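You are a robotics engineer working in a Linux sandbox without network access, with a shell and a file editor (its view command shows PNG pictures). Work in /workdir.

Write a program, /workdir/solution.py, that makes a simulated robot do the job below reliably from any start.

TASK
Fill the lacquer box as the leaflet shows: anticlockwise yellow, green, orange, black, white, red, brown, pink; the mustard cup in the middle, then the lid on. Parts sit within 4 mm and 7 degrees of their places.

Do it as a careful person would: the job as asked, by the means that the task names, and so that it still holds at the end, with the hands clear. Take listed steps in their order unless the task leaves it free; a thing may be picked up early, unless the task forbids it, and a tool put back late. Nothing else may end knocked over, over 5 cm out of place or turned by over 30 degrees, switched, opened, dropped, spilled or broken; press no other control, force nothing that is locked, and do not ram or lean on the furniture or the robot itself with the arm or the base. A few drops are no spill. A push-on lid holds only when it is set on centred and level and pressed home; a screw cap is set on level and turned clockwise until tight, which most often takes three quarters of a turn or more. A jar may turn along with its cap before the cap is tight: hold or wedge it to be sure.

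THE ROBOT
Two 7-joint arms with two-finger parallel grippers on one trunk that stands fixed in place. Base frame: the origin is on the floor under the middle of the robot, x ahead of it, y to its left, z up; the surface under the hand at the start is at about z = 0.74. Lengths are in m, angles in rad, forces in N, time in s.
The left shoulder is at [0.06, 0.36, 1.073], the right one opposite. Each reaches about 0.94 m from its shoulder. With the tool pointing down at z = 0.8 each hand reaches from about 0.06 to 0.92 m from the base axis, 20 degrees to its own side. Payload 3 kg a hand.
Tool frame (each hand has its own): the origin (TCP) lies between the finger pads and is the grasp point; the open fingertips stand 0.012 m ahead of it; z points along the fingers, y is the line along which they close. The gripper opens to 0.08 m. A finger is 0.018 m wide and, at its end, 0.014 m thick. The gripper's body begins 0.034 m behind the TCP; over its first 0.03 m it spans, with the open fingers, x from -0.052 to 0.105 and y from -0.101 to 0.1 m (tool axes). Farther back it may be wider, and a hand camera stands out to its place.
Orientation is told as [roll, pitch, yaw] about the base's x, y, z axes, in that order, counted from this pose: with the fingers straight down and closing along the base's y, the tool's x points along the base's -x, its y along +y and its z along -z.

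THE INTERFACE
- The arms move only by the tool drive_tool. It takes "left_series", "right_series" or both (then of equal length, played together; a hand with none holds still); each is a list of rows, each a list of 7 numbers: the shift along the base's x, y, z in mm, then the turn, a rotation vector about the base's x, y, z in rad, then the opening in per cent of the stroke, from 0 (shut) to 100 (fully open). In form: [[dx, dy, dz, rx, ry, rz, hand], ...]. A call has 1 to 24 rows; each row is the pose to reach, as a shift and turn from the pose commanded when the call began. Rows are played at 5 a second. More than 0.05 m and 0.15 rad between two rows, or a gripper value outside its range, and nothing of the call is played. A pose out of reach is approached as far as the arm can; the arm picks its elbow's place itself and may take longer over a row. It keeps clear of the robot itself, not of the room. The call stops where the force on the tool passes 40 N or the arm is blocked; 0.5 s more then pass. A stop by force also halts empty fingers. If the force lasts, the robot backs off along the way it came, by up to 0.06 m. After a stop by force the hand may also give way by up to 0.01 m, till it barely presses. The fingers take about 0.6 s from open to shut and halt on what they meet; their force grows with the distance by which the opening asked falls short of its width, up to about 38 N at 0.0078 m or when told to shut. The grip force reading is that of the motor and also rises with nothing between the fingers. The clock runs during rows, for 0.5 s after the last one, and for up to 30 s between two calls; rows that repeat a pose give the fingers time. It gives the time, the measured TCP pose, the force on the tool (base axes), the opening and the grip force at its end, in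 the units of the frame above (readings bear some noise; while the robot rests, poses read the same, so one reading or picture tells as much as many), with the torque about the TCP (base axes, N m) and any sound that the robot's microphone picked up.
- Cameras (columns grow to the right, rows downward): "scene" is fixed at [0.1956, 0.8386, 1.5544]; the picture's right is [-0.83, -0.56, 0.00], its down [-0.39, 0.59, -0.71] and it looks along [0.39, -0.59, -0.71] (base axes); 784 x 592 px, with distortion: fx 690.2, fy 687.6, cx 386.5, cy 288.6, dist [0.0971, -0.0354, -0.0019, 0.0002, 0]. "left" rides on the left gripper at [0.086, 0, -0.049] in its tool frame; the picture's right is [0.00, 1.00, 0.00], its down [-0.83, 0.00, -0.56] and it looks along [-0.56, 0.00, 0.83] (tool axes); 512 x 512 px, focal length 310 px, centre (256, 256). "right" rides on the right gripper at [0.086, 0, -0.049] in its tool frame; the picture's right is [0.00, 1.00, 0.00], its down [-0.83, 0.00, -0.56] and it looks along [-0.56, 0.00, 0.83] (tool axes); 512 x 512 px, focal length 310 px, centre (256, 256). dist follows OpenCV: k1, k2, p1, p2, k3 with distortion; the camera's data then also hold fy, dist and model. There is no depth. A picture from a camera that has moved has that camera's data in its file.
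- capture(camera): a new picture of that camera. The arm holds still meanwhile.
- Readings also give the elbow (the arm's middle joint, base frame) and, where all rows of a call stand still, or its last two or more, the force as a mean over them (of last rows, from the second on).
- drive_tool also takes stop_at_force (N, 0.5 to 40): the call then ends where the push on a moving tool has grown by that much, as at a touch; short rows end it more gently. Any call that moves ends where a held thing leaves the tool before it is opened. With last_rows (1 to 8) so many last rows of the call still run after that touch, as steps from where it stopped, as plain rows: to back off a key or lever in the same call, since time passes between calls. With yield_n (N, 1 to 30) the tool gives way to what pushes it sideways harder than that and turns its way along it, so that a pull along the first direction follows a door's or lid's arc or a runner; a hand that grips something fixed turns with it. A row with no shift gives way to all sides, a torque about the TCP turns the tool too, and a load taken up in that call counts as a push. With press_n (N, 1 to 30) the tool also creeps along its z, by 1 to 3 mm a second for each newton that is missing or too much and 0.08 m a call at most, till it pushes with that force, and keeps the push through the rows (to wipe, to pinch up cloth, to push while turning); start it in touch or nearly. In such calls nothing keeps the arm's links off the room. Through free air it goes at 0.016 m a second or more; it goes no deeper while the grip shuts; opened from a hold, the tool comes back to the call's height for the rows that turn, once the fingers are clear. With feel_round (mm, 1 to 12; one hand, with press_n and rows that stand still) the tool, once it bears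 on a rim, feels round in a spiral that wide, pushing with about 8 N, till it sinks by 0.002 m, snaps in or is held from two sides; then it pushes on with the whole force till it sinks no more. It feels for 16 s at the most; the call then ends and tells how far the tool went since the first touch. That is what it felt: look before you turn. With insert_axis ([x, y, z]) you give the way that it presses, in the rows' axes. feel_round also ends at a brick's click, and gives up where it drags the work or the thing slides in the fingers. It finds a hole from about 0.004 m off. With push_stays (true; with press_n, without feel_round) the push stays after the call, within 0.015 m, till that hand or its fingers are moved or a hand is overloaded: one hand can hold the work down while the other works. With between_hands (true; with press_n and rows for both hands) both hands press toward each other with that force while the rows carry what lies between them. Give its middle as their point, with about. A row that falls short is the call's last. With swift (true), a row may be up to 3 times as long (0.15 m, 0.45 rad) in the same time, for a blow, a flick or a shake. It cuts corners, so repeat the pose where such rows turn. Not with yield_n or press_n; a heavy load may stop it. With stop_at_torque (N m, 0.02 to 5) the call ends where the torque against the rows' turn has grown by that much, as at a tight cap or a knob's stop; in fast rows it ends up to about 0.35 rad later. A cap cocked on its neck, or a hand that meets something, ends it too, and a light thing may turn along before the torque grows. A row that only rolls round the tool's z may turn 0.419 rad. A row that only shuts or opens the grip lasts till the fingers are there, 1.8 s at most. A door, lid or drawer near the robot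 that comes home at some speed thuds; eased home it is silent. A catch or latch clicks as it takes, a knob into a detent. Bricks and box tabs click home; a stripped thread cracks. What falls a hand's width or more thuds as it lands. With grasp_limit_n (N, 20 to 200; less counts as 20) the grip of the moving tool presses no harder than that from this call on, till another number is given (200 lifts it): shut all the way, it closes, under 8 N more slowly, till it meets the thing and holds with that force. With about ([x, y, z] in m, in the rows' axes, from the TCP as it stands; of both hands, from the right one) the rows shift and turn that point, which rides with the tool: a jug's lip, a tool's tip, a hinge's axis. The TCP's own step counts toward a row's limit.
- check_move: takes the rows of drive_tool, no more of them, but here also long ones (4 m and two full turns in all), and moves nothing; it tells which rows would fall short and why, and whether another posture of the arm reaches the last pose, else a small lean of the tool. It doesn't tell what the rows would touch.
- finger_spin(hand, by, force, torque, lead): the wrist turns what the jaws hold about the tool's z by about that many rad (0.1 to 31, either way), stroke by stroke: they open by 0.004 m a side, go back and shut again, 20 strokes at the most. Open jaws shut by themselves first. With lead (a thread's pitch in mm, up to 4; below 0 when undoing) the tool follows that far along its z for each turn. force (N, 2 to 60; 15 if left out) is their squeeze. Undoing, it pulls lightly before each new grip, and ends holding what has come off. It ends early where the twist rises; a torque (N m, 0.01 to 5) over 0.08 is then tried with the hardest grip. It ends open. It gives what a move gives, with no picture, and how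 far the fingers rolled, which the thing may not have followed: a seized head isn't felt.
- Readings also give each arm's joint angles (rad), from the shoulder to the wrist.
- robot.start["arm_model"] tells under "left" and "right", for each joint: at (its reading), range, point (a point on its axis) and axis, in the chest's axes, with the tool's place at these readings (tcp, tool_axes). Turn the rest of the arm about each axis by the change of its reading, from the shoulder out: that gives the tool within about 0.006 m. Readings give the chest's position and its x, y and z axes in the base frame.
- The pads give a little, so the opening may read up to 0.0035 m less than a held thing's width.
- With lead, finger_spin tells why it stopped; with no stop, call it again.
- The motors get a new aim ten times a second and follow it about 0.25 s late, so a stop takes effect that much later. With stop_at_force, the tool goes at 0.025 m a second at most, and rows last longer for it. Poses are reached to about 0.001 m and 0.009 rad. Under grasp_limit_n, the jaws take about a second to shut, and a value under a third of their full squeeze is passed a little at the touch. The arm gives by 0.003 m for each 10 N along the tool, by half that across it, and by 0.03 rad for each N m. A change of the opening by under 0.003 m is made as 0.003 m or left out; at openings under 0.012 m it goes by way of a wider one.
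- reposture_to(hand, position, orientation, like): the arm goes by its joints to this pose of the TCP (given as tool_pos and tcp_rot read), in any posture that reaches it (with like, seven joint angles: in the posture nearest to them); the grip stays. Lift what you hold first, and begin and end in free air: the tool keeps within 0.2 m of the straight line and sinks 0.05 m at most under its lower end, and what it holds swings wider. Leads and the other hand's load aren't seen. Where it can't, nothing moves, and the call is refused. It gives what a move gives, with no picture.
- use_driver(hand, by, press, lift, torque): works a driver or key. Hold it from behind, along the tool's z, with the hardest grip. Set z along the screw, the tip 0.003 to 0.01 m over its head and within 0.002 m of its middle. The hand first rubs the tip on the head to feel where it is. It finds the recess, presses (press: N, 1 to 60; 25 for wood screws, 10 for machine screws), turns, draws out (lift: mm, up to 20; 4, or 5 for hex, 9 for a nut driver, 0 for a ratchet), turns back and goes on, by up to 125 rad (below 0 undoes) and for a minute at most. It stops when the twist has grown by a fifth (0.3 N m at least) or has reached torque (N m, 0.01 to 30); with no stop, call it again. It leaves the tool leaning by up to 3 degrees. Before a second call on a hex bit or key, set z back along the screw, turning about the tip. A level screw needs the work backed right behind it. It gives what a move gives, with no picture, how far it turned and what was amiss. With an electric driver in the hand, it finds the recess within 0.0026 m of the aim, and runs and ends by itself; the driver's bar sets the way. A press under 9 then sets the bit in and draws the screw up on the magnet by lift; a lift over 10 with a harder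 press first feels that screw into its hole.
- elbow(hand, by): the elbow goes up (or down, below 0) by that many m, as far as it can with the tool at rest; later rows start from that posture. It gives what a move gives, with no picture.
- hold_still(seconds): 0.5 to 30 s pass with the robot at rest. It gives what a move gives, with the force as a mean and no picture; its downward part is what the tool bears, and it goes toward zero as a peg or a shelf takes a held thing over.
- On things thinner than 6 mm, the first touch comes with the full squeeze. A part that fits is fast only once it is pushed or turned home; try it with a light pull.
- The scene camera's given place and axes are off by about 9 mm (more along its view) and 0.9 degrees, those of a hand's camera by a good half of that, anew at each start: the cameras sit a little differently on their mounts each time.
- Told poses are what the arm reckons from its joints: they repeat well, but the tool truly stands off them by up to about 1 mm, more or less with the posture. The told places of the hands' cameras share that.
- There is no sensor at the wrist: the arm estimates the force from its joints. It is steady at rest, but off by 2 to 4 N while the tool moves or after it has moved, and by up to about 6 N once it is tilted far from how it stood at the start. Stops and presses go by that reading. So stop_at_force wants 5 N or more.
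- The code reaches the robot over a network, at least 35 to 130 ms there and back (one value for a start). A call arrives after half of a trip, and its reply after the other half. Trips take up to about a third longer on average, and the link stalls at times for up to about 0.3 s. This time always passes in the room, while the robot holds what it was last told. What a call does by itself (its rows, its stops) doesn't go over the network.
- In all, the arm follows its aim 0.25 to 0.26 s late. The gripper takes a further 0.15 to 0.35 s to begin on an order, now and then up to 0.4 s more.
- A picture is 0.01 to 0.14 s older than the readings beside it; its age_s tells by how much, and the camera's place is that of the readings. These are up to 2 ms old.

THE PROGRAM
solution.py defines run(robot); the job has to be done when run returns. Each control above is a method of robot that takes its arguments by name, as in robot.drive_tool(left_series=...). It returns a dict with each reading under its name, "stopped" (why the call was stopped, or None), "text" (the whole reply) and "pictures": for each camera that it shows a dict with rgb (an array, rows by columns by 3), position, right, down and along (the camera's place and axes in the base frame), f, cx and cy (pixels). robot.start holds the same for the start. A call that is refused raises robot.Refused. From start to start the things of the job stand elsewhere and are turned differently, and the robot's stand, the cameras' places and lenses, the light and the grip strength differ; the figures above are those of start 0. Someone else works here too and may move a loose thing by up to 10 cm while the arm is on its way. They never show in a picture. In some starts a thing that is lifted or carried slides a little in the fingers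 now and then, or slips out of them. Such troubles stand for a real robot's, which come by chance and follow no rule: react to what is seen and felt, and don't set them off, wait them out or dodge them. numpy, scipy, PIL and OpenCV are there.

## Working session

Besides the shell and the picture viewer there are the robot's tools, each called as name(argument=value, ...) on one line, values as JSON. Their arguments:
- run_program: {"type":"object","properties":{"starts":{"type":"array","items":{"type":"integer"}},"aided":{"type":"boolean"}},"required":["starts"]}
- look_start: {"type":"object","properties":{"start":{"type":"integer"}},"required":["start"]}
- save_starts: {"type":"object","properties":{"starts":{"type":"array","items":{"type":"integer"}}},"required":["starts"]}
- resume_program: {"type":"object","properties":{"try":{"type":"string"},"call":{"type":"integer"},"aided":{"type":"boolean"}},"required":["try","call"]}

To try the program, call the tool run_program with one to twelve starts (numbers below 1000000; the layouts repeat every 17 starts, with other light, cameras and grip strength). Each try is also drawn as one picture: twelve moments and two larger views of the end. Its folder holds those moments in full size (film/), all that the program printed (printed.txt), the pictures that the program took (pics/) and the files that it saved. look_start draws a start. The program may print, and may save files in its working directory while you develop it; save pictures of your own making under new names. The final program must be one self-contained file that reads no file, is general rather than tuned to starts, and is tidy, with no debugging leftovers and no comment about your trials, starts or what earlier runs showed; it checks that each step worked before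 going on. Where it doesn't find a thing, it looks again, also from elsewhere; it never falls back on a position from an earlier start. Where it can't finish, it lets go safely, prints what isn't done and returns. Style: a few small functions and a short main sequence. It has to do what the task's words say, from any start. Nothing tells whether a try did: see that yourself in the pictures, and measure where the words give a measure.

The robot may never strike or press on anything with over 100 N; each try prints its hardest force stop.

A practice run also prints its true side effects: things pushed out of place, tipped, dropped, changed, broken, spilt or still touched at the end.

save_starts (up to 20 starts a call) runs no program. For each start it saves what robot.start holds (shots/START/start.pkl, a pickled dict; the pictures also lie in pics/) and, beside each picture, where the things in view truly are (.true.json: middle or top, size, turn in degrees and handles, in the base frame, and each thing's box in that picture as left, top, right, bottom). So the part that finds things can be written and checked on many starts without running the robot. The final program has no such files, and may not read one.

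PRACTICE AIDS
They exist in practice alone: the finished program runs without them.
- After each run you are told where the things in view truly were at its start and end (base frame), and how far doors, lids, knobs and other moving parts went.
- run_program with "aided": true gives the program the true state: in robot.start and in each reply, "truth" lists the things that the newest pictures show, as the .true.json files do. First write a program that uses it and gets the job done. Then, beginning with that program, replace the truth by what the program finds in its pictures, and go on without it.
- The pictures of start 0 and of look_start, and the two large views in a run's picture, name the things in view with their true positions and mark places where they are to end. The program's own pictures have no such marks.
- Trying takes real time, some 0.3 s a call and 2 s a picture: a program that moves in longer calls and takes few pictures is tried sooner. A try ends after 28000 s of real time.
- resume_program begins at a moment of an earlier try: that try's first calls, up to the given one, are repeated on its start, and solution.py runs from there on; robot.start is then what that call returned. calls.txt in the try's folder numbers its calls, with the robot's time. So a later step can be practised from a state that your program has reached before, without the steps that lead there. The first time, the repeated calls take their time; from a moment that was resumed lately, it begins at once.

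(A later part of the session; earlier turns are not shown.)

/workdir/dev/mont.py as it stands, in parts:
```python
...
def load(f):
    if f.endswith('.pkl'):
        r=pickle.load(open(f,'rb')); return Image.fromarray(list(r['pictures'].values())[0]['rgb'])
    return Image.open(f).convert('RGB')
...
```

```bash
cd /workdir; ls; ls dev runs; cat dev/collect.py
```

```text
dev
layouts.txt
pics
runs
shots
solution.py
start0
dev:
base.py
collect.py
fitbox.py
geo.py
joint.npy
joint.py
mont.py
parts.py
reach.py
tri.py

runs:
002_start4
003_start0
004_start0
004_start12
004_start7
005_start20
005_start21
005_start22
005_start23
005_start28
005_start31
005_start36
005_start47
import pickle
import numpy as np
from scipy.spatial.transform import Rotation
DOWN=np.diag([-1.,1,-1])
def pose(p=(0,0,0),R=np.eye(3)):
    T=np.eye(4); T[:3,:3],T[:3,3]=R,p; return T
def turn(*v): return Rotation.from_rotvec(v).as_matrix()
def tool_down(p,yaw=0,pitch=0): return pose(p,turn(0,0,yaw)@turn(0,pitch,0)@DOWN)
class Arm:
    def __init__(s,robot,side):
        s.robot,s.side=robot,side; s.sign=1 if side=='left' else -1
        s.shoulder=np.array([0.06,0.36*s.sign,1.073]); s.opening=0.08; s.read(robot.start); s.log=[]
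    def read(s,r):
        s.tool=pose(r[s.side+'_tool_pos'],Rotation.from_euler('xyz',r[s.side+'_tcp_rot']).as_matrix()@DOWN); s.gap=r[s.side+'_finger_gap']; s.last=r
    def angles(s,T):
        axis=np.cross([0,0,-1],T[:3,2]); tilt=axis*np.arccos(np.clip(-T[2,2],-1,1))/max(np.linalg.norm(axis),1e-9)
        x=(turn(*-tilt)@T[:3,:3])[:,0]; out=T[:3,3]-s.shoulder; az=np.arctan2(out[1],out[0])
        mid=az-s.sign*0.785
        return np.r_[tilt[:2],mid+(np.arctan2(-x[1],-x[0])-mid+np.pi)%(2*np.pi)-np.pi],mid
    def stretch(s,T):
        d=s.shoulder-T[:3,3]+0.207*T[:3,2]; along=d@T[:3,2]
        return np.hypot(along,np.linalg.norm(d-along*T[:3,2])-0.088)
    def move(s,T,step=0.04,**kw):
        a,b=s.angles(s.tool)[0],s.angles(T)[0]; p,q=s.tool[:3,3],T[:3,3]
        n=int(np.ceil(max(np.linalg.norm(q-p)/step,np.linalg.norm(b-a)/0.135,1)))
        path=[pose(p+(q-p)*t,turn(*(a+(b-a)*t)[:2],0)@turn(0,0,(a+(b-a)*t)[2])@DOWN) for t in np.linspace(0,1,n+1)]
        for k in range(0,n,21):
            o=path[k]; rows=[[*(1000*(W-o)[:3,3]),*Rotation.from_matrix(W[:3,:3]@o[:3,:3].T).as_rotvec(),s.opening/0.0008] for W in path[k+1:k+22]]
            s.read(s.robot.drive_tool(**{s.side+'_series':np.array(rows+rows[-1:]).tolist()},**kw))
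            if s.last['stopped']: print('STOP',s.last['stopped']); return False
        e=np.linalg.norm(s.tool[:3,3]-q)
        if e>0.003: print('short',s.side,q.round(2),round(e,3),round(s.stretch(T),3))
    def jaws(s,o):
        s.opening=o; s.read(s.robot.drive_tool(**{s.side+'_series':[[0,0,0,0,0,0,o/0.0008]]*4}))
    def shot(s,tag):
        r=s.robot.capture(camera=s.side); s.log.append(dict(tag=tag,side=s.side,gap=s.gap,pic=r['pictures'][s.side],truth=r.get('truth'),q=s.last[s.side+'_joint angles']))
def run(robot):
    T={t['name']:t for t in robot.start['truth']}
    L,R=Arm(robot,'left'),Arm(robot,'right')
    for A in (L,R):
        A.move(tool_down([0.42,0.42*A.sign,1.0])); 
    for A,p in ((L,[0.42,0.25,0.95]),(R,[0.42,-0.2,0.95])):
        A.move(tool_down(p,0,0.45)); A.jaws(0.028); A.shot('cal'); A.jaws(0.08); A.shot('cal')
    for p,pitch in (([0.62,0.2,1.03],0.3),([0.6,0.45,1.05],0.35),([0.62,0.1,1.0],-0.2)):
        L.move(tool_down(p,0,pitch)); L.shot('survey')
    L.move(tool_down([0.42,0.45,1.0]))
    for p,pitch in (([0.46,-0.08,1.02],0.45),([0.64,-0.04,1.0],0.3),([0.66,-0.22,1.0],0.35)):
        R.move(tool_down(p,0,pitch)); R.shot('survey')
    for k,(n,t) in enumerate(T.items()):
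        if 'dish' in n and (t['tilt'] or k%2==int(robot.start['left_tool_pos'][0]*1e4)%2) or 'cup' in n:
            p=np.array(t['centre'])+[0,0,0.1]; yaw=np.radians(t['yaw']); yaw=(yaw-0.9+np.pi/2)%np.pi-np.pi/2+0.9
            W=tool_down(p,yaw)
            for lean in np.arange(0,0.7,0.05):
                d=p-R.shoulder; ax=np.cross([0,0,-1],d); W=pose(p,turn(*(ax/np.linalg.norm(ax)*lean))@turn(0,0,yaw)@DOWN); W[:3,3]=p-[0,0,0.085]-0.085*W[:3,2]
                if R.stretch(W)<0.71: break
            R.move(W); R.shot('close '+n)
    pickle.dump(L.log+R.log,open('log.pkl','wb'))
```

```bash
cd /workdir; cat dev/geo.py; cat dev/joint.py; cat dev/parts.py; cat dev/mont.py
```

```text
import numpy as np, pickle, cv2, glob
from scipy.spatial.transform import Rotation as Rot
from scipy.optimize import least_squares
from scipy.ndimage import map_coordinates
class V:
    def __init__(s,f):
        r=pickle.load(open(f,'rb')); s.r=r; s.name=f; p=list(r['pictures'].values())[0]; s.pic=p
        s.rgb=p['rgb']; s.img=np.sqrt(s.rgb.astype(np.float32)/255)
        A=np.array([p['right'],p['down'],p['along']]).T; u,_,vt=np.linalg.svd(A); s.R0=u@vt; s.p0=np.array(p['position']); s.f0=p['f']
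        s.cal(np.zeros(7))
    def cal(s,c):
        s.R=s.R0@Rot.from_rotvec(c[3:6]).as_matrix(); s.p=s.p0+s.R0@c[:3]; s.f=s.f0*(1+(c[6] if len(c)>6 else 0))
    def proj(s,P):
        Q=(P-s.p)@s.R; return Q[...,:2]/Q[...,2:]*s.f+255.5
    def samp(s,uv):
        sh=uv.shape[:-1]; m=uv.reshape(-1,2).astype(np.float32); n=len(m); m=np.concatenate([m,np.zeros((-n%1024,2),np.float32)]).reshape(-1,1024,2)
        return cv2.remap(s.img,m,None,cv2.INTER_CUBIC,borderMode=cv2.BORDER_REPLICATE).reshape(-1,3)[:n].reshape(*sh,3)
def octa(a,z,n=6):
    P=[];D=[];N=[]
    for k in range(8):
        nn=np.array([np.cos(k*np.pi/4),np.sin(k*np.pi/4),0]); t=np.array([-nn[1],nn[0],0])
        for s in np.linspace(-.8,.8,n): P.append(a*nn+t*s*a*np.tan(np.pi/8)+[0,0,z]); D.append(t); N.append(nn)
    return np.array(P),np.array(D),np.array(N)
def normals(v,P,D):
    a=v.proj(P); d=v.proj(P+1e-4*D)-a; d/=np.linalg.norm(d,axis=-1,keepdims=True); return a,d,np.stack([-d[...,1],d[...,0]],-1)
def ok(uv): return (uv>6).all(-1)&(uv<505).all(-1)&~((uv[...,1]>340)&(np.abs(uv[...,0]-256)>95))
def search(v,P,D,rng,shift=0):
    a,d,n=normals(v,P,D); a=a+shift; s=np.arange(-rng-1,rng+1.01,.25)
    pr=np.mean([v.samp(a[:,None]+n[:,None]*s[None,:,None]+k*d[:,None]) for k in (-3,-1.5,0,1.5,3)],0)
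    g=np.linalg.norm(pr[:,4:]-pr[:,:-4],axis=-1); s=s[2:-2]
    gw=g*np.exp(-.5*(s/(rng*.8))**2)
    pk=np.zeros_like(g,bool); pk[:,1:-1]=(g[:,1:-1]>=g[:,:-2])&(g[:,1:-1]>g[:,2:])
    i=np.clip((gw*pk).argmax(1),1,len(s)-2); r=np.arange(len(i))
    y0,y1,y2=g[r,i-1],g[r,i],g[r,i+1]; off=s[i]+.25*np.clip(.5*(y0-y2)/np.minimum(y0-2*y1+y2,-1e-9),-1,1)
    return a+n*off[:,None],n,ok(a)&pk[r,i]&(y1>0.015),y1
def Rz(a): return Rot.from_euler('z',a).as_matrix()

def best_shift(v,P,D,rad=24):
    a,d,n=normals(v,P,D); m=ok(a); a,n=a[m],n[m]
    G=np.stack(np.meshgrid(np.arange(-rad,rad+1),np.arange(-rad,rad+1)),-1).reshape(-1,1,2)
    g=np.linalg.norm(v.samp(a+G+2*n)-v.samp(a+G-2*n),axis=-1)
    return G[g.mean(1).argmax(),0]
def overlay(views,fn,out,cols=4,sc=1):
    ims=[]
    for v in views:
        im=cv2.resize(v.rgb[...,::-1],None,fx=sc,fy=sc,interpolation=cv2.INTER_CUBIC).copy()
        for q in v.proj(fn(v)): 
            if np.abs(q).max()<2000: cv2.circle(im,tuple(np.round(((q+.5)*sc-.5)*16).astype(int).tolist()),16,(255,255,0),-1,cv2.LINE_AA,4)
        ims.append(im[::-1,::-1])
    while len(ims)%cols: ims.append(ims[0]*0)
    cv2.imwrite(out,np.vstack([np.hstack(ims[i:i+cols]) for i in range(0,len(ims),cols)]))
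import sys; sys.path.insert(0,'dev')
from geo import *
from scipy.sparse import lil_matrix
Rc=np.array([[0,1,0],[-0.8270,0,-0.5622],[-0.5622,0,0.8270]]).T; pc=np.array([0.086,0,-0.0483])
names='xa y1 y2 zt xb y3 y4 zp y5 xc y6 xd y7 y8 y9'.split()
f0=np.array([8.7,14.3,9.4,10.8,8.9,14.1,9,-5.5,7.7,9.3,15.4,9.8,26,17.2,7.7])*1e-3
def fseg(f):
    xa,y1,y2,zt,xb,y3,y4,zp,y5,xc,y6,xd,y7,y8,y9=f
    return np.array([[(xa,0.001,zt),(xa,y1,zt)],[(xa,y2,zt),(xb,y4,zp)],[(xa,y1,zt),(xb,y3,zp)],[(xb,y5,zp),(-xb,y5,zp)],[(-xb,0,zp),(-xb,y5,zp)],[(xc,y6,zp),(xd,y7,-0.02)],[(-xc,y9,zp),(-xd,y8,-0.02)]])
def fmodel(f,gap,n=5):
    S=fseg(f)+[0,gap/2,0]; S=np.concatenate([S,S*[1,-1,1]]); t=np.linspace(.2,.8,n)[None,:,None]
    D=S[:,1]-S[:,0]; return (S[:,:1]+t*D[:,None]).reshape(-1,3),np.repeat(D/np.linalg.norm(D,axis=1,keepdims=True),n,0)
def toolview(v): v.R0=Rc; v.p0=pc; v.cal(np.zeros(7)); return v
def inimg(uv): return (uv>4).all(-1)&(uv<507).all(-1)
import geo
def fsearch(v,P,D,rng):
    o=geo.ok; geo.ok=inimg; r=search(v,P,D,rng); geo.ok=o; return r
def coarse(vs,gaps):
    best=(0,None)
    G=np.stack(np.meshgrid(np.arange(-12,12.1,.6),np.arange(-12,12.1,.6),np.arange(-20,20.1,1.5)),-1).reshape(-1,3)*1e-3
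    sc=0
    for v,g in zip(vs,gaps):
        P,D=fmodel(f0,g,2); v.cal(np.zeros(7)); a,d,n=normals(v,P,D)
        Q=(P-pc)@Rc-G[:,None]; uv=Q[...,:2]/Q[...,2:]*v.f+255.5
        sc=sc+(np.minimum(np.linalg.norm(v.samp(uv+1.5*n)-v.samp(uv-1.5*n),axis=-1),.2)*inimg(uv)).mean(1)
    return np.r_[G[sc.argmax()],0,0,0]
g0=np.array([0.011,0.102,0.0237,0.04325,0.0214,0.0294,0.106,0.0205,0.003,0.104])
P1,D1,N1=octa(1,0,4)
def bmodel(v,b,g):
    o=b[:3]; R=Rz(b[3])
    prof=np.array([(0.112,g[8]),(0.112,g[0]),(g[6],g[7]),(g[9],g[2])])
    c=(v.p0-o)@R; h=N1@c
    k=((prof[None,:,0]-h[:,None])/(c[2]-prof[None,:,1])).argmax(1)
    P=[P1*prof[k,:1]+prof[k,1:]*[0,0,1],P1*g[3]+[0,0,g[4]],P1*g[5]+[0,0,g[4]]]
    return np.vstack(P)@R.T+o,np.vstack([D1]*3)@R.T
if __name__=='__main__':
  runs=['004_start0','004_start7','004_start12']; S=[]
  for run in runs:
    fv=[toolview(V(f'runs/{run}/fing{k}.pkl')) for k in (100,70,35)]; gaps=[v.r['state']['left_finger_gap'] for v in fv]
    bv=[V(f) for f in sorted(glob.glob(f'runs/{run}/box*.pkl'))]
    T={t['name']:t for t in bv[0].r['truth']}; b=np.r_[T['lacquer box']['centre'][:2],0.749,0]
    c=coarse(fv,gaps); print(run,c*1e3); S.append((fv,gaps,bv,b,c))
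  nb=len(S[0][2]); per=10+6*nb
  x=np.r_[f0,g0,np.concatenate([np.r_[s[4],s[3],np.zeros(6*nb)] for s in S])]; n0=len(f0)+len(g0)
  def each(x):
    f=x[:len(f0)]; g=x[len(f0):n0]
    for i,(fv,gaps,bv,b0,_) in enumerate(S):
        y=x[n0+i*per:n0+(i+1)*per]
        for v,gap in zip(fv,gaps): v.cal(y[:6]); yield (v,*fmodel(f,gap),True)
        for j,v in enumerate(bv): v.cal(y[:6]+y[10+6*j:16+6*j]); yield (v,*bmodel(v,y[6:10],g),False)
  for it,rng in enumerate([5,4,3,2,2,2]):
    obs=[]
    for v,P,D,isf in each(x):
        q,n,g,w=(fsearch if isf else search)(v,P,D,rng); obs.append((q,n,g&(((P-v.p)@v.R[:,2])>0.02)))
    def res(x):
        out=[((v.proj(P)-q)*n).sum(1)[g] for (v,P,D,isf),(q,n,g) in zip(each(x),obs)]
        pr=[(x[:n0]-np.r_[f0,g0])/0.002*.3]
        for i,s in enumerate(S):
            y=x[n0+i*per:n0+(i+1)*per]; pr+=[y[:3]/0.008*.3,y[3:6]/0.007*.3,(y[6:10]-s[3])/[.0005,.0005,.0003,.002],(y[10:].reshape(-1,6)/([.0004]*3+[.001]*3)).ravel()*.7]
        return np.concatenate(out),np.concatenate(pr),out
    for k in range(3):
        r,p,out=res(x); w=1/np.sqrt(1+(r/max(.3,rng/6))**2); F=lambda x:(lambda a:np.r_[a[0]*w,a[1]])(res(x)); r0=F(x)
        if k==0: J=np.array([(F(x+1e-6*e)-r0)/1e-6 for e in np.eye(len(x))]).T; w0=w
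        Jk=J.copy(); Jk[:len(w)]*=(w/w0)[:,None]
        x=x-np.linalg.lstsq(Jk,r0,rcond=None)[0]
    print(rng,np.median(np.abs(r)).round(3))
  print(dict(zip(names,(x[:len(f0)]*1e3).round(2).tolist()))); print((x[len(f0):n0]*1e3).round(2))
  for i,s in enumerate(S):
    y=x[n0+i*per:n0+(i+1)*per]; print((y[:3]*1e3).round(1),np.degrees(y[3:6]).round(2),((y[6:10]-s[3])*1e3).round(1),(y[10:].reshape(-1,6).std(0)*1e3).round(2)); np.save(f'runs/{runs[i]}/calL.npy',y[:10])
  print([float(np.median(np.abs(o)).round(2)) for o in out])
  np.save('dev/joint.npy',x[:n0])
  fv=S[1][0]+S[2][0]; gp=dict(zip(fv,S[1][1]+S[2][1]))
  overlay(fv,lambda v:fmodel(x[:len(f0)],gp[v])[0],'pics/a.png',1,2)
  im=cv2.imread('pics/a.png'); im=[im[k*1024:k*1024+340] for k in range(6)]; cv2.imwrite('pics/a.png',np.hstack([np.vstack(im[:3]),np.vstack(im[3:])]))
import sys; sys.path.insert(0,'dev')
from joint import *
xj=np.load('dev/joint.npy'); F=xj[:len(f0)]
def fcal(files):
    fv=[toolview(V(f)) for f in files]; gaps=[v.r['state'][v.r['side']+'_finger_gap'] for v in fv]
    c=coarse(fv,gaps)
    for rng in (4,3,2,2):
        obs=[]
        for v,g in zip(fv,gaps): v.cal(c); obs.append(fsearch(v,*fmodel(F,g),rng))
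        def res(c):
            o=[]
            for v,g,(q,n,m,w) in zip(fv,gaps,obs): v.cal(c); o.append(((v.proj(fmodel(F,g)[0])-q)*n).sum(1)[m])
            return np.r_[np.concatenate(o),c[3:]/0.005*.6]
        c=least_squares(res,c,loss='cauchy',f_scale=.6,x_scale=1e-3).x
    return c
runs=['004_start0','004_start7','004_start12']
def fitshape(sets,model,g0,sig):
    # sets: (views, pose0); pose = x y z yaw
    x=np.r_[g0,np.concatenate([s[1] for s in sets])]; n=len(g0)
    def each(x):
        for i,(vs,_) in enumerate(sets):
            b=x[n+4*i:n+4*i+4]; R=Rz(b[3])
            for v in vs:
                P,D,m=model(x[:n],(v.p-b[:3])@R); yield v,P@R.T+b[:3],D@R.T,m
    x0=x.copy(); sg=np.r_[sig,np.tile([.002,.002,.0003,.05],len(sets))]
    for rng in (5,4,3,2,2,1.5):
        obs=[(search(v,P,D,rng),m) for v,P,D,m in each(x)]
        res=lambda x:np.r_[np.concatenate([((v.proj(P)-o[0])*o[1]).sum(1)[o[2]&m] for (v,P,D,_),(o,m) in zip(each(x),obs)]),(x-x0)/sg*.3]
        r=least_squares(res,x,loss='cauchy',f_scale=max(.3,rng/6),x_scale=1e-3); x=r.x
    print('dims',(x[:n]*1e3).round(2),'res',np.median(abs(r.fun)).round(2),'\n',((x-x0)[n:].reshape(-1,4)*1e3).round(1).tolist())
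    return x,list(each(x))
def segs(S,n=6):
    S=np.array(S,float); t=np.linspace(.15,.85,n)[None,:,None]; D=S[:,1]-S[:,0]
    return (S[:,:1]+t*D[:,None]).reshape(-1,3),np.repeat(D/np.linalg.norm(D,axis=1,keepdims=True),n,0)
def dish(g,c):
    h,wl,ws,t,H,Hb=g
    def trap(t,z):
        k=(wl-ws)/(2*h); s=np.hypot(1,k)
        return np.array([(-(wl-k*t-s*t),-h+t,z),(wl-k*t-s*t,-h+t,z),(ws+k*t-s*t,h-t,z),(-(ws+k*t-s*t),h-t,z)])
    o,i,b=trap(0,H),trap(t,H),trap(0,Hb); S=[];M=[]
    face=[np.cross(o[(k+1)%4]-o[k],[0,0,1])@(c-o[k])>0.0004 for k in range(4)]
    for k in range(4):
        S+=[(o[k],o[(k+1)%4]),(i[k],i[(k+1)%4]),(b[k],b[(k+1)%4]),(o[k],b[k])]; M+=[True,True,face[k],face[k] or face[k-1]]
    return (*segs(S),np.repeat(M,6))
def circ(r,z,n=24):
    a=np.arange(n)*2*np.pi/n; return np.c_[r*np.cos(a),r*np.sin(a),z+0*a],np.c_[-np.sin(a),np.cos(a),0*a]
def cup(g,c):
    (P,D),(P2,D2),(P3,D3)=circ(g[0],g[2]),circ(g[1],g[2]),circ(g[3],0)
    return np.r_[P,P2,P3],np.r_[D,D2,D3],np.r_[np.ones(48,bool),(P3*(c-P3)).sum(1)>0.001]
def lid(g,c):
    P,D,N=octa(g[0],g[1]); P2=octa(g[2],g[1])[0]; P3=octa(g[0],0)[0]; P4,D4=circ(g[3],g[4])
    return np.r_[P,P2,P3,P4],np.r_[D,D,D,D4],np.r_[np.ones(96,bool),(N*(c-P3)).sum(1)>0.01,np.ones(24,bool) if np.hypot(*c[:2])<0.03 else (P4*c).sum(1)<0]
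if __name__=='__main__':
  ds=[];cs=[];ls=[]
  for run in runs:
    cl=np.load(f'runs/{run}/calL.npy')[:6]
    for ks in ((100,),(100,35)):
        c=fcal([f'runs/{run}/fing{k}.pkl' for k in ks]); print(run,ks,((c-cl)[:3]*1e3).round(1),np.degrees((c-cl)[3:]).round(2))
    cr=fcal([f'runs/{run}/dish{k}.pkl' for k in (0,3,6)]); print('  right',(cr[:3]*1e3).round(1),np.degrees(cr[3:]).round(2)); np.save(f'runs/{run}/calR.npy',cr)
    vs=[V(f'runs/{run}/dish{k}.pkl') for k in range(9)]; [v.cal(cr) for v in vs]
    T={t['name']:t for v in vs for t in v.r['truth']}; pose=lambda n:np.r_[T[n]['centre'][:2],0.749,np.radians(T[n]['yaw'])]
    ds.append((vs,pose('egg yolk dish'))); cs.append((vs,pose('mustard cup')))
    lv=[V(f'runs/{run}/{k}.pkl') for k in ('lid0','lid1','lid2','lid3','box04','box05')]; [v.cal(cl) for v in lv]
    T.update({t['name']:t for v in lv for t in v.r['truth']}); ls.append((lv,pose('lacquer lid')))
  x,e=fitshape(ds,dish,np.array([.0275,.0385,.0157,.0025,.03,0]),[.002]*6); E={v:P[m] for v,P,D,m in e}
  x,e=fitshape(cs,cup,np.array([.027,.024,.046,.027]),[.002]*4); E={v:np.r_[E[v],P[m]] for v,P,D,m in e}
  x,e=fitshape(ls,lid,np.array([.112,.056,.097,.012,.075]),[.003]*5); E.update({v:P[m] for v,P,D,m in e})
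  overlay([ds[0][0][2],ds[1][0][4],ds[2][0][5],ls[0][0][1],ls[1][0][2],ls[2][0][4]],lambda v:E[v],'pics/a.png',3,1.25)
import sys,pickle,numpy as np
from PIL import Image
def load(f):
    if f.endswith('.pkl'):
        r=pickle.load(open(f,'rb')); return Image.fromarray(list(r['pictures'].values())[0]['rgb'])
    return Image.open(f).convert('RGB')
out,cols,scale,rot=sys.argv[1],int(sys.argv[2]),float(sys.argv[3]),int(sys.argv[4])
ims=[load(f) for f in sys.argv[5:]]
ims=[i.rotate(rot).resize((int(i.width*scale),int(i.height*scale)),Image.LANCZOS) for i in ims]
w=max(i.width for i in ims);h=max(i.height for i in ims)
W=Image.new('RGB',(w*cols,h*((len(ims)+cols-1)//cols)))
for k,i in enumerate(ims): W.paste(i,((k%cols)*w,(k//cols)*h))
W.save(out)
```

```bash
cd /workdir; cat > dev/logmont.py <<'E'
import sys,pickle,numpy as np
from PIL import Image,ImageDraw
L=pickle.load(open(sys.argv[1],'rb')); sc=float(sys.argv[2]); cols=int(sys.argv[3])
sel=[int(a) for a in sys.argv[4:]] or range(len(L))
ims=[]
for i in sel:
    e=L[i]; im=Image.fromarray(e['pic']['rgb']).rotate(180).resize((int(512*sc),)*2,Image.LANCZOS); ImageDraw.Draw(im).text((3,3),f"{i} {e['side'][0]} {e['tag']}",fill=(255,0,255)); ims.append(im)
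w=ims[0].width; W=Image.new('RGB',(w*cols,w*((len(ims)+cols-1)//cols)))
for k,i in enumerate(ims): W.paste(i,((k%cols)*w,(k//cols)*w))
W.save('pics/a.png')
E
python3 dev/logmont.py runs/005_start21/log.pkl 0.75 4; cat layouts.txt | head -60
```

```text
== start 0 L [0.6056, 0.2666, 1.0336] R [0.6489, -0.1878, 1.0886] scene [0.1956 0.8386 1.5544] (592, 784, 3) 690 309.8 [0.0001, 0.0002, 1.0731]
   egg yolk dish        [0.674, 0.019, 0.764] [0.077, 0.055, 0.03] -174.0  
   cucumber dish        [0.771, -0.118, 0.764] [0.077, 0.055, 0.03] 21.0  
   carrot dish          [0.522, 0.011, 0.764] [0.077, 0.055, 0.03] -14.0  
   mushroom dish        [0.772, 0.09, 0.764] [0.077, 0.055, 0.03] 0.0  
   radish dish          [0.538, 0.09, 0.764] [0.077, 0.055, 0.03] 0.0  
   red pepper dish      [0.636, -0.156, 0.762] [0.077, 0.055, 0.03] 70.0 11 
   beef dish            [0.538, -0.084, 0.764] [0.077, 0.055, 0.03] 0.0  
   shrimp dish          [0.772, 0.003, 0.764] [0.077, 0.055, 0.03] 0.0  
   mustard cup          [0.655, 0.09, 0.772] [0.054, 0.054, 0.046] -90.0  
   lacquer lid          [0.617, 0.54, 0.788] [0.224, 0.224, 0.078] -74.0  
   lacquer box          [0.655, 0.275, 0.761] [0.224, 0.224, 0.024] -90.0  
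   beige platter board  [0.655, 0.265, 0.744] [0.82, 0.34, 0.009] -90.0  
   platter leaflet      [0.932, 0.241, 0.873] [0.42, 0.193, 0.265] -89.0  
== start 1 L [0.6654, 0.1799, 0.9954] R [0.5622, -0.3423, 1.0716] scene [0.307  0.9061 1.4114] (592, 784, 3) 696 309.8 [-0.0002, -0.0, 1.073]
   egg yolk dish        [0.708, -0.134, 0.764] [0.077, 0.055, 0.03] -23.0  
   cucumber dish        [0.856, -0.203, 0.764] [0.077, 0.055, 0.03] -115.0  
   carrot dish          [0.551, -0.086, 0.764] [0.077, 0.055, 0.03] -132.0  
   mushroom dish        [0.822, -0.01, 0.764] [0.077, 0.055, 0.03] 0.0  
   radish dish          [0.48, 0.004, 0.755] [0.077, 0.055, 0.03] 0.0  
   red pepper dish      [0.721, -0.242, 0.764] [0.077, 0.055, 0.03] -154.0  
   beef dish            [0.588, -0.184, 0.764] [0.077, 0.055, 0.03] 0.0  
   shrimp dish          [0.822, -0.097, 0.764] [0.077, 0.055, 0.03] 0.0  
   mustard cup          [0.675, -0.002, 0.772] [0.054, 0.054, 0.046] -112.0  
   lacquer lid          [0.669, 0.453, 0.788] [0.224, 0.224, 0.078] -85.0  
   lacquer box          [0.705, 0.175, 0.761] [0.224, 0.224, 0.024] -90.0  
   beige platter board  [0.705, 0.165, 0.744] [0.82, 0.34, 0.009] -90.0  
   platter leaflet      [0.982, 0.164, 0.873] [0.42, 0.193, 0.265] -90.0  
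== start 2 L [0.6211, 0.2906, 1.0522] R [0.586, -0.2265, 1.0058] scene [0.3846 0.2841 1.8768] (592, 784, 3) 692 309.8 [0.0001, 0.0002, 1.0729]
   egg yolk dish        [0.705, 0.003, 0.764] [0.077, 0.055, 0.03] 0.0  
   cucumber dish        [0.854, -0.121, 0.764] [0.077, 0.055, 0.03] -147.0  
   carrot dish          [0.424, -0.012, 0.755] [0.077, 0.055, 0.03] 79.0  
   mushroom dish        [0.805, 0.083, 0.764] [0.077, 0.055, 0.03] -10.0  
   radish dish          [0.509, 0.105, 0.755] [0.077, 0.055, 0.03] -157.0  
   red pepper dish      [0.717, -0.114, 0.764] [0.077, 0.055, 0.03] -45.0  
   beef dish            [0.588, -0.084, 0.764] [0.077, 0.055, 0.03] 0.0  
   shrimp dish          [0.851, -0.012, 0.764] [0.077, 0.055, 0.03] 107.0  
   mustard cup          [0.705, 0.09, 0.772] [0.054, 0.054, 0.046] -90.0  
   lacquer lid          [0.685, 0.525, 0.788] [0.224, 0.224, 0.078] -84.0  
   lacquer box          [0.705, 0.275, 0.761] [0.224, 0.224, 0.024] -90.0  
   beige platter board  [0.705, 0.265, 0.744] [0.82, 0.34, 0.009] -90.0  
   platter leaflet      [0.978, 0.265, 0.873] [0.42, 0.193, 0.265] -90.0  
== start 3 L [0.5789, 0.262, 1.0745] R [0.4953, -0.2156, 1.0076] scene [0.2007 0.2678 2.2219] (592, 784, 3) 798 309.8 [0.0001, -0.0001, 1.073]
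   egg yolk dish        [0.655, -0.047, 0.764] [0.077, 0.055, 0.03] 0.0  
   cucumber dish        [0.838, -0.207, 0.76] [0.077, 0.055, 0.03] -70.0 14 
   carrot dish          [0.542, -0.029, 0.764] [0.077, 0.055, 0.03] -33.0  
   mushroom dish        [0.772, 0.04, 0.764] [0.077, 0.055, 0.03] 0.0  
   radish dish          [0.501, 0.064, 0.764] [0.077, 0.055, 0.03] 7.0  
   red pepper dish      [0.744, -0.183, 0.764] [0.077, 0.055, 0.03] 106.0  
   beef dish            [0.375, -0.014, 0.755] [0.077, 0.055, 0.03] -88.0  
   shrimp dish          [0.801, -0.051, 0.764] [0.077, 0.055, 0.03] 165.0  
   mustard cup          [0.658, 0.056, 0.772] [0.054, 0.054, 0.046] -63.0  
   lacquer lid          [0.61, 0.49, 0.788] [0.224, 0.224, 0.078] 0.0  
   lacquer box          [0.655, 0.225, 0.761] [0.224, 0.224, 0.024] -90.0  
   beige platter board  [0.655, 0.215, 0.744] [0.82, 0.34, 0.009] -90.0  
   platter leaflet      [0.928, 0.215, 0.873] [0.42, 0.193, 0.265] -90.0  
== start 4 L [0.6047, 0.3508, 1.0057] R [0.5077, -0.1176, 1.0207] scene [ 0.4436 -0.5475  1.4308] (592, 784, 3) 680 309.8 [0.0, 0.0, 1.073]
   egg yolk dish        [0.754, -0.058, 0.764] [0.077, 0.055, 0.03] -33.0  
   cucumber dish        [0.86, -0.156, 0.761] [0.077, 0.055, 0.03] 180.0 17 
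   carrot dish          [0.598, -0.098, 0.764] [0.077, 0.055, 0.03] -115.0  
```

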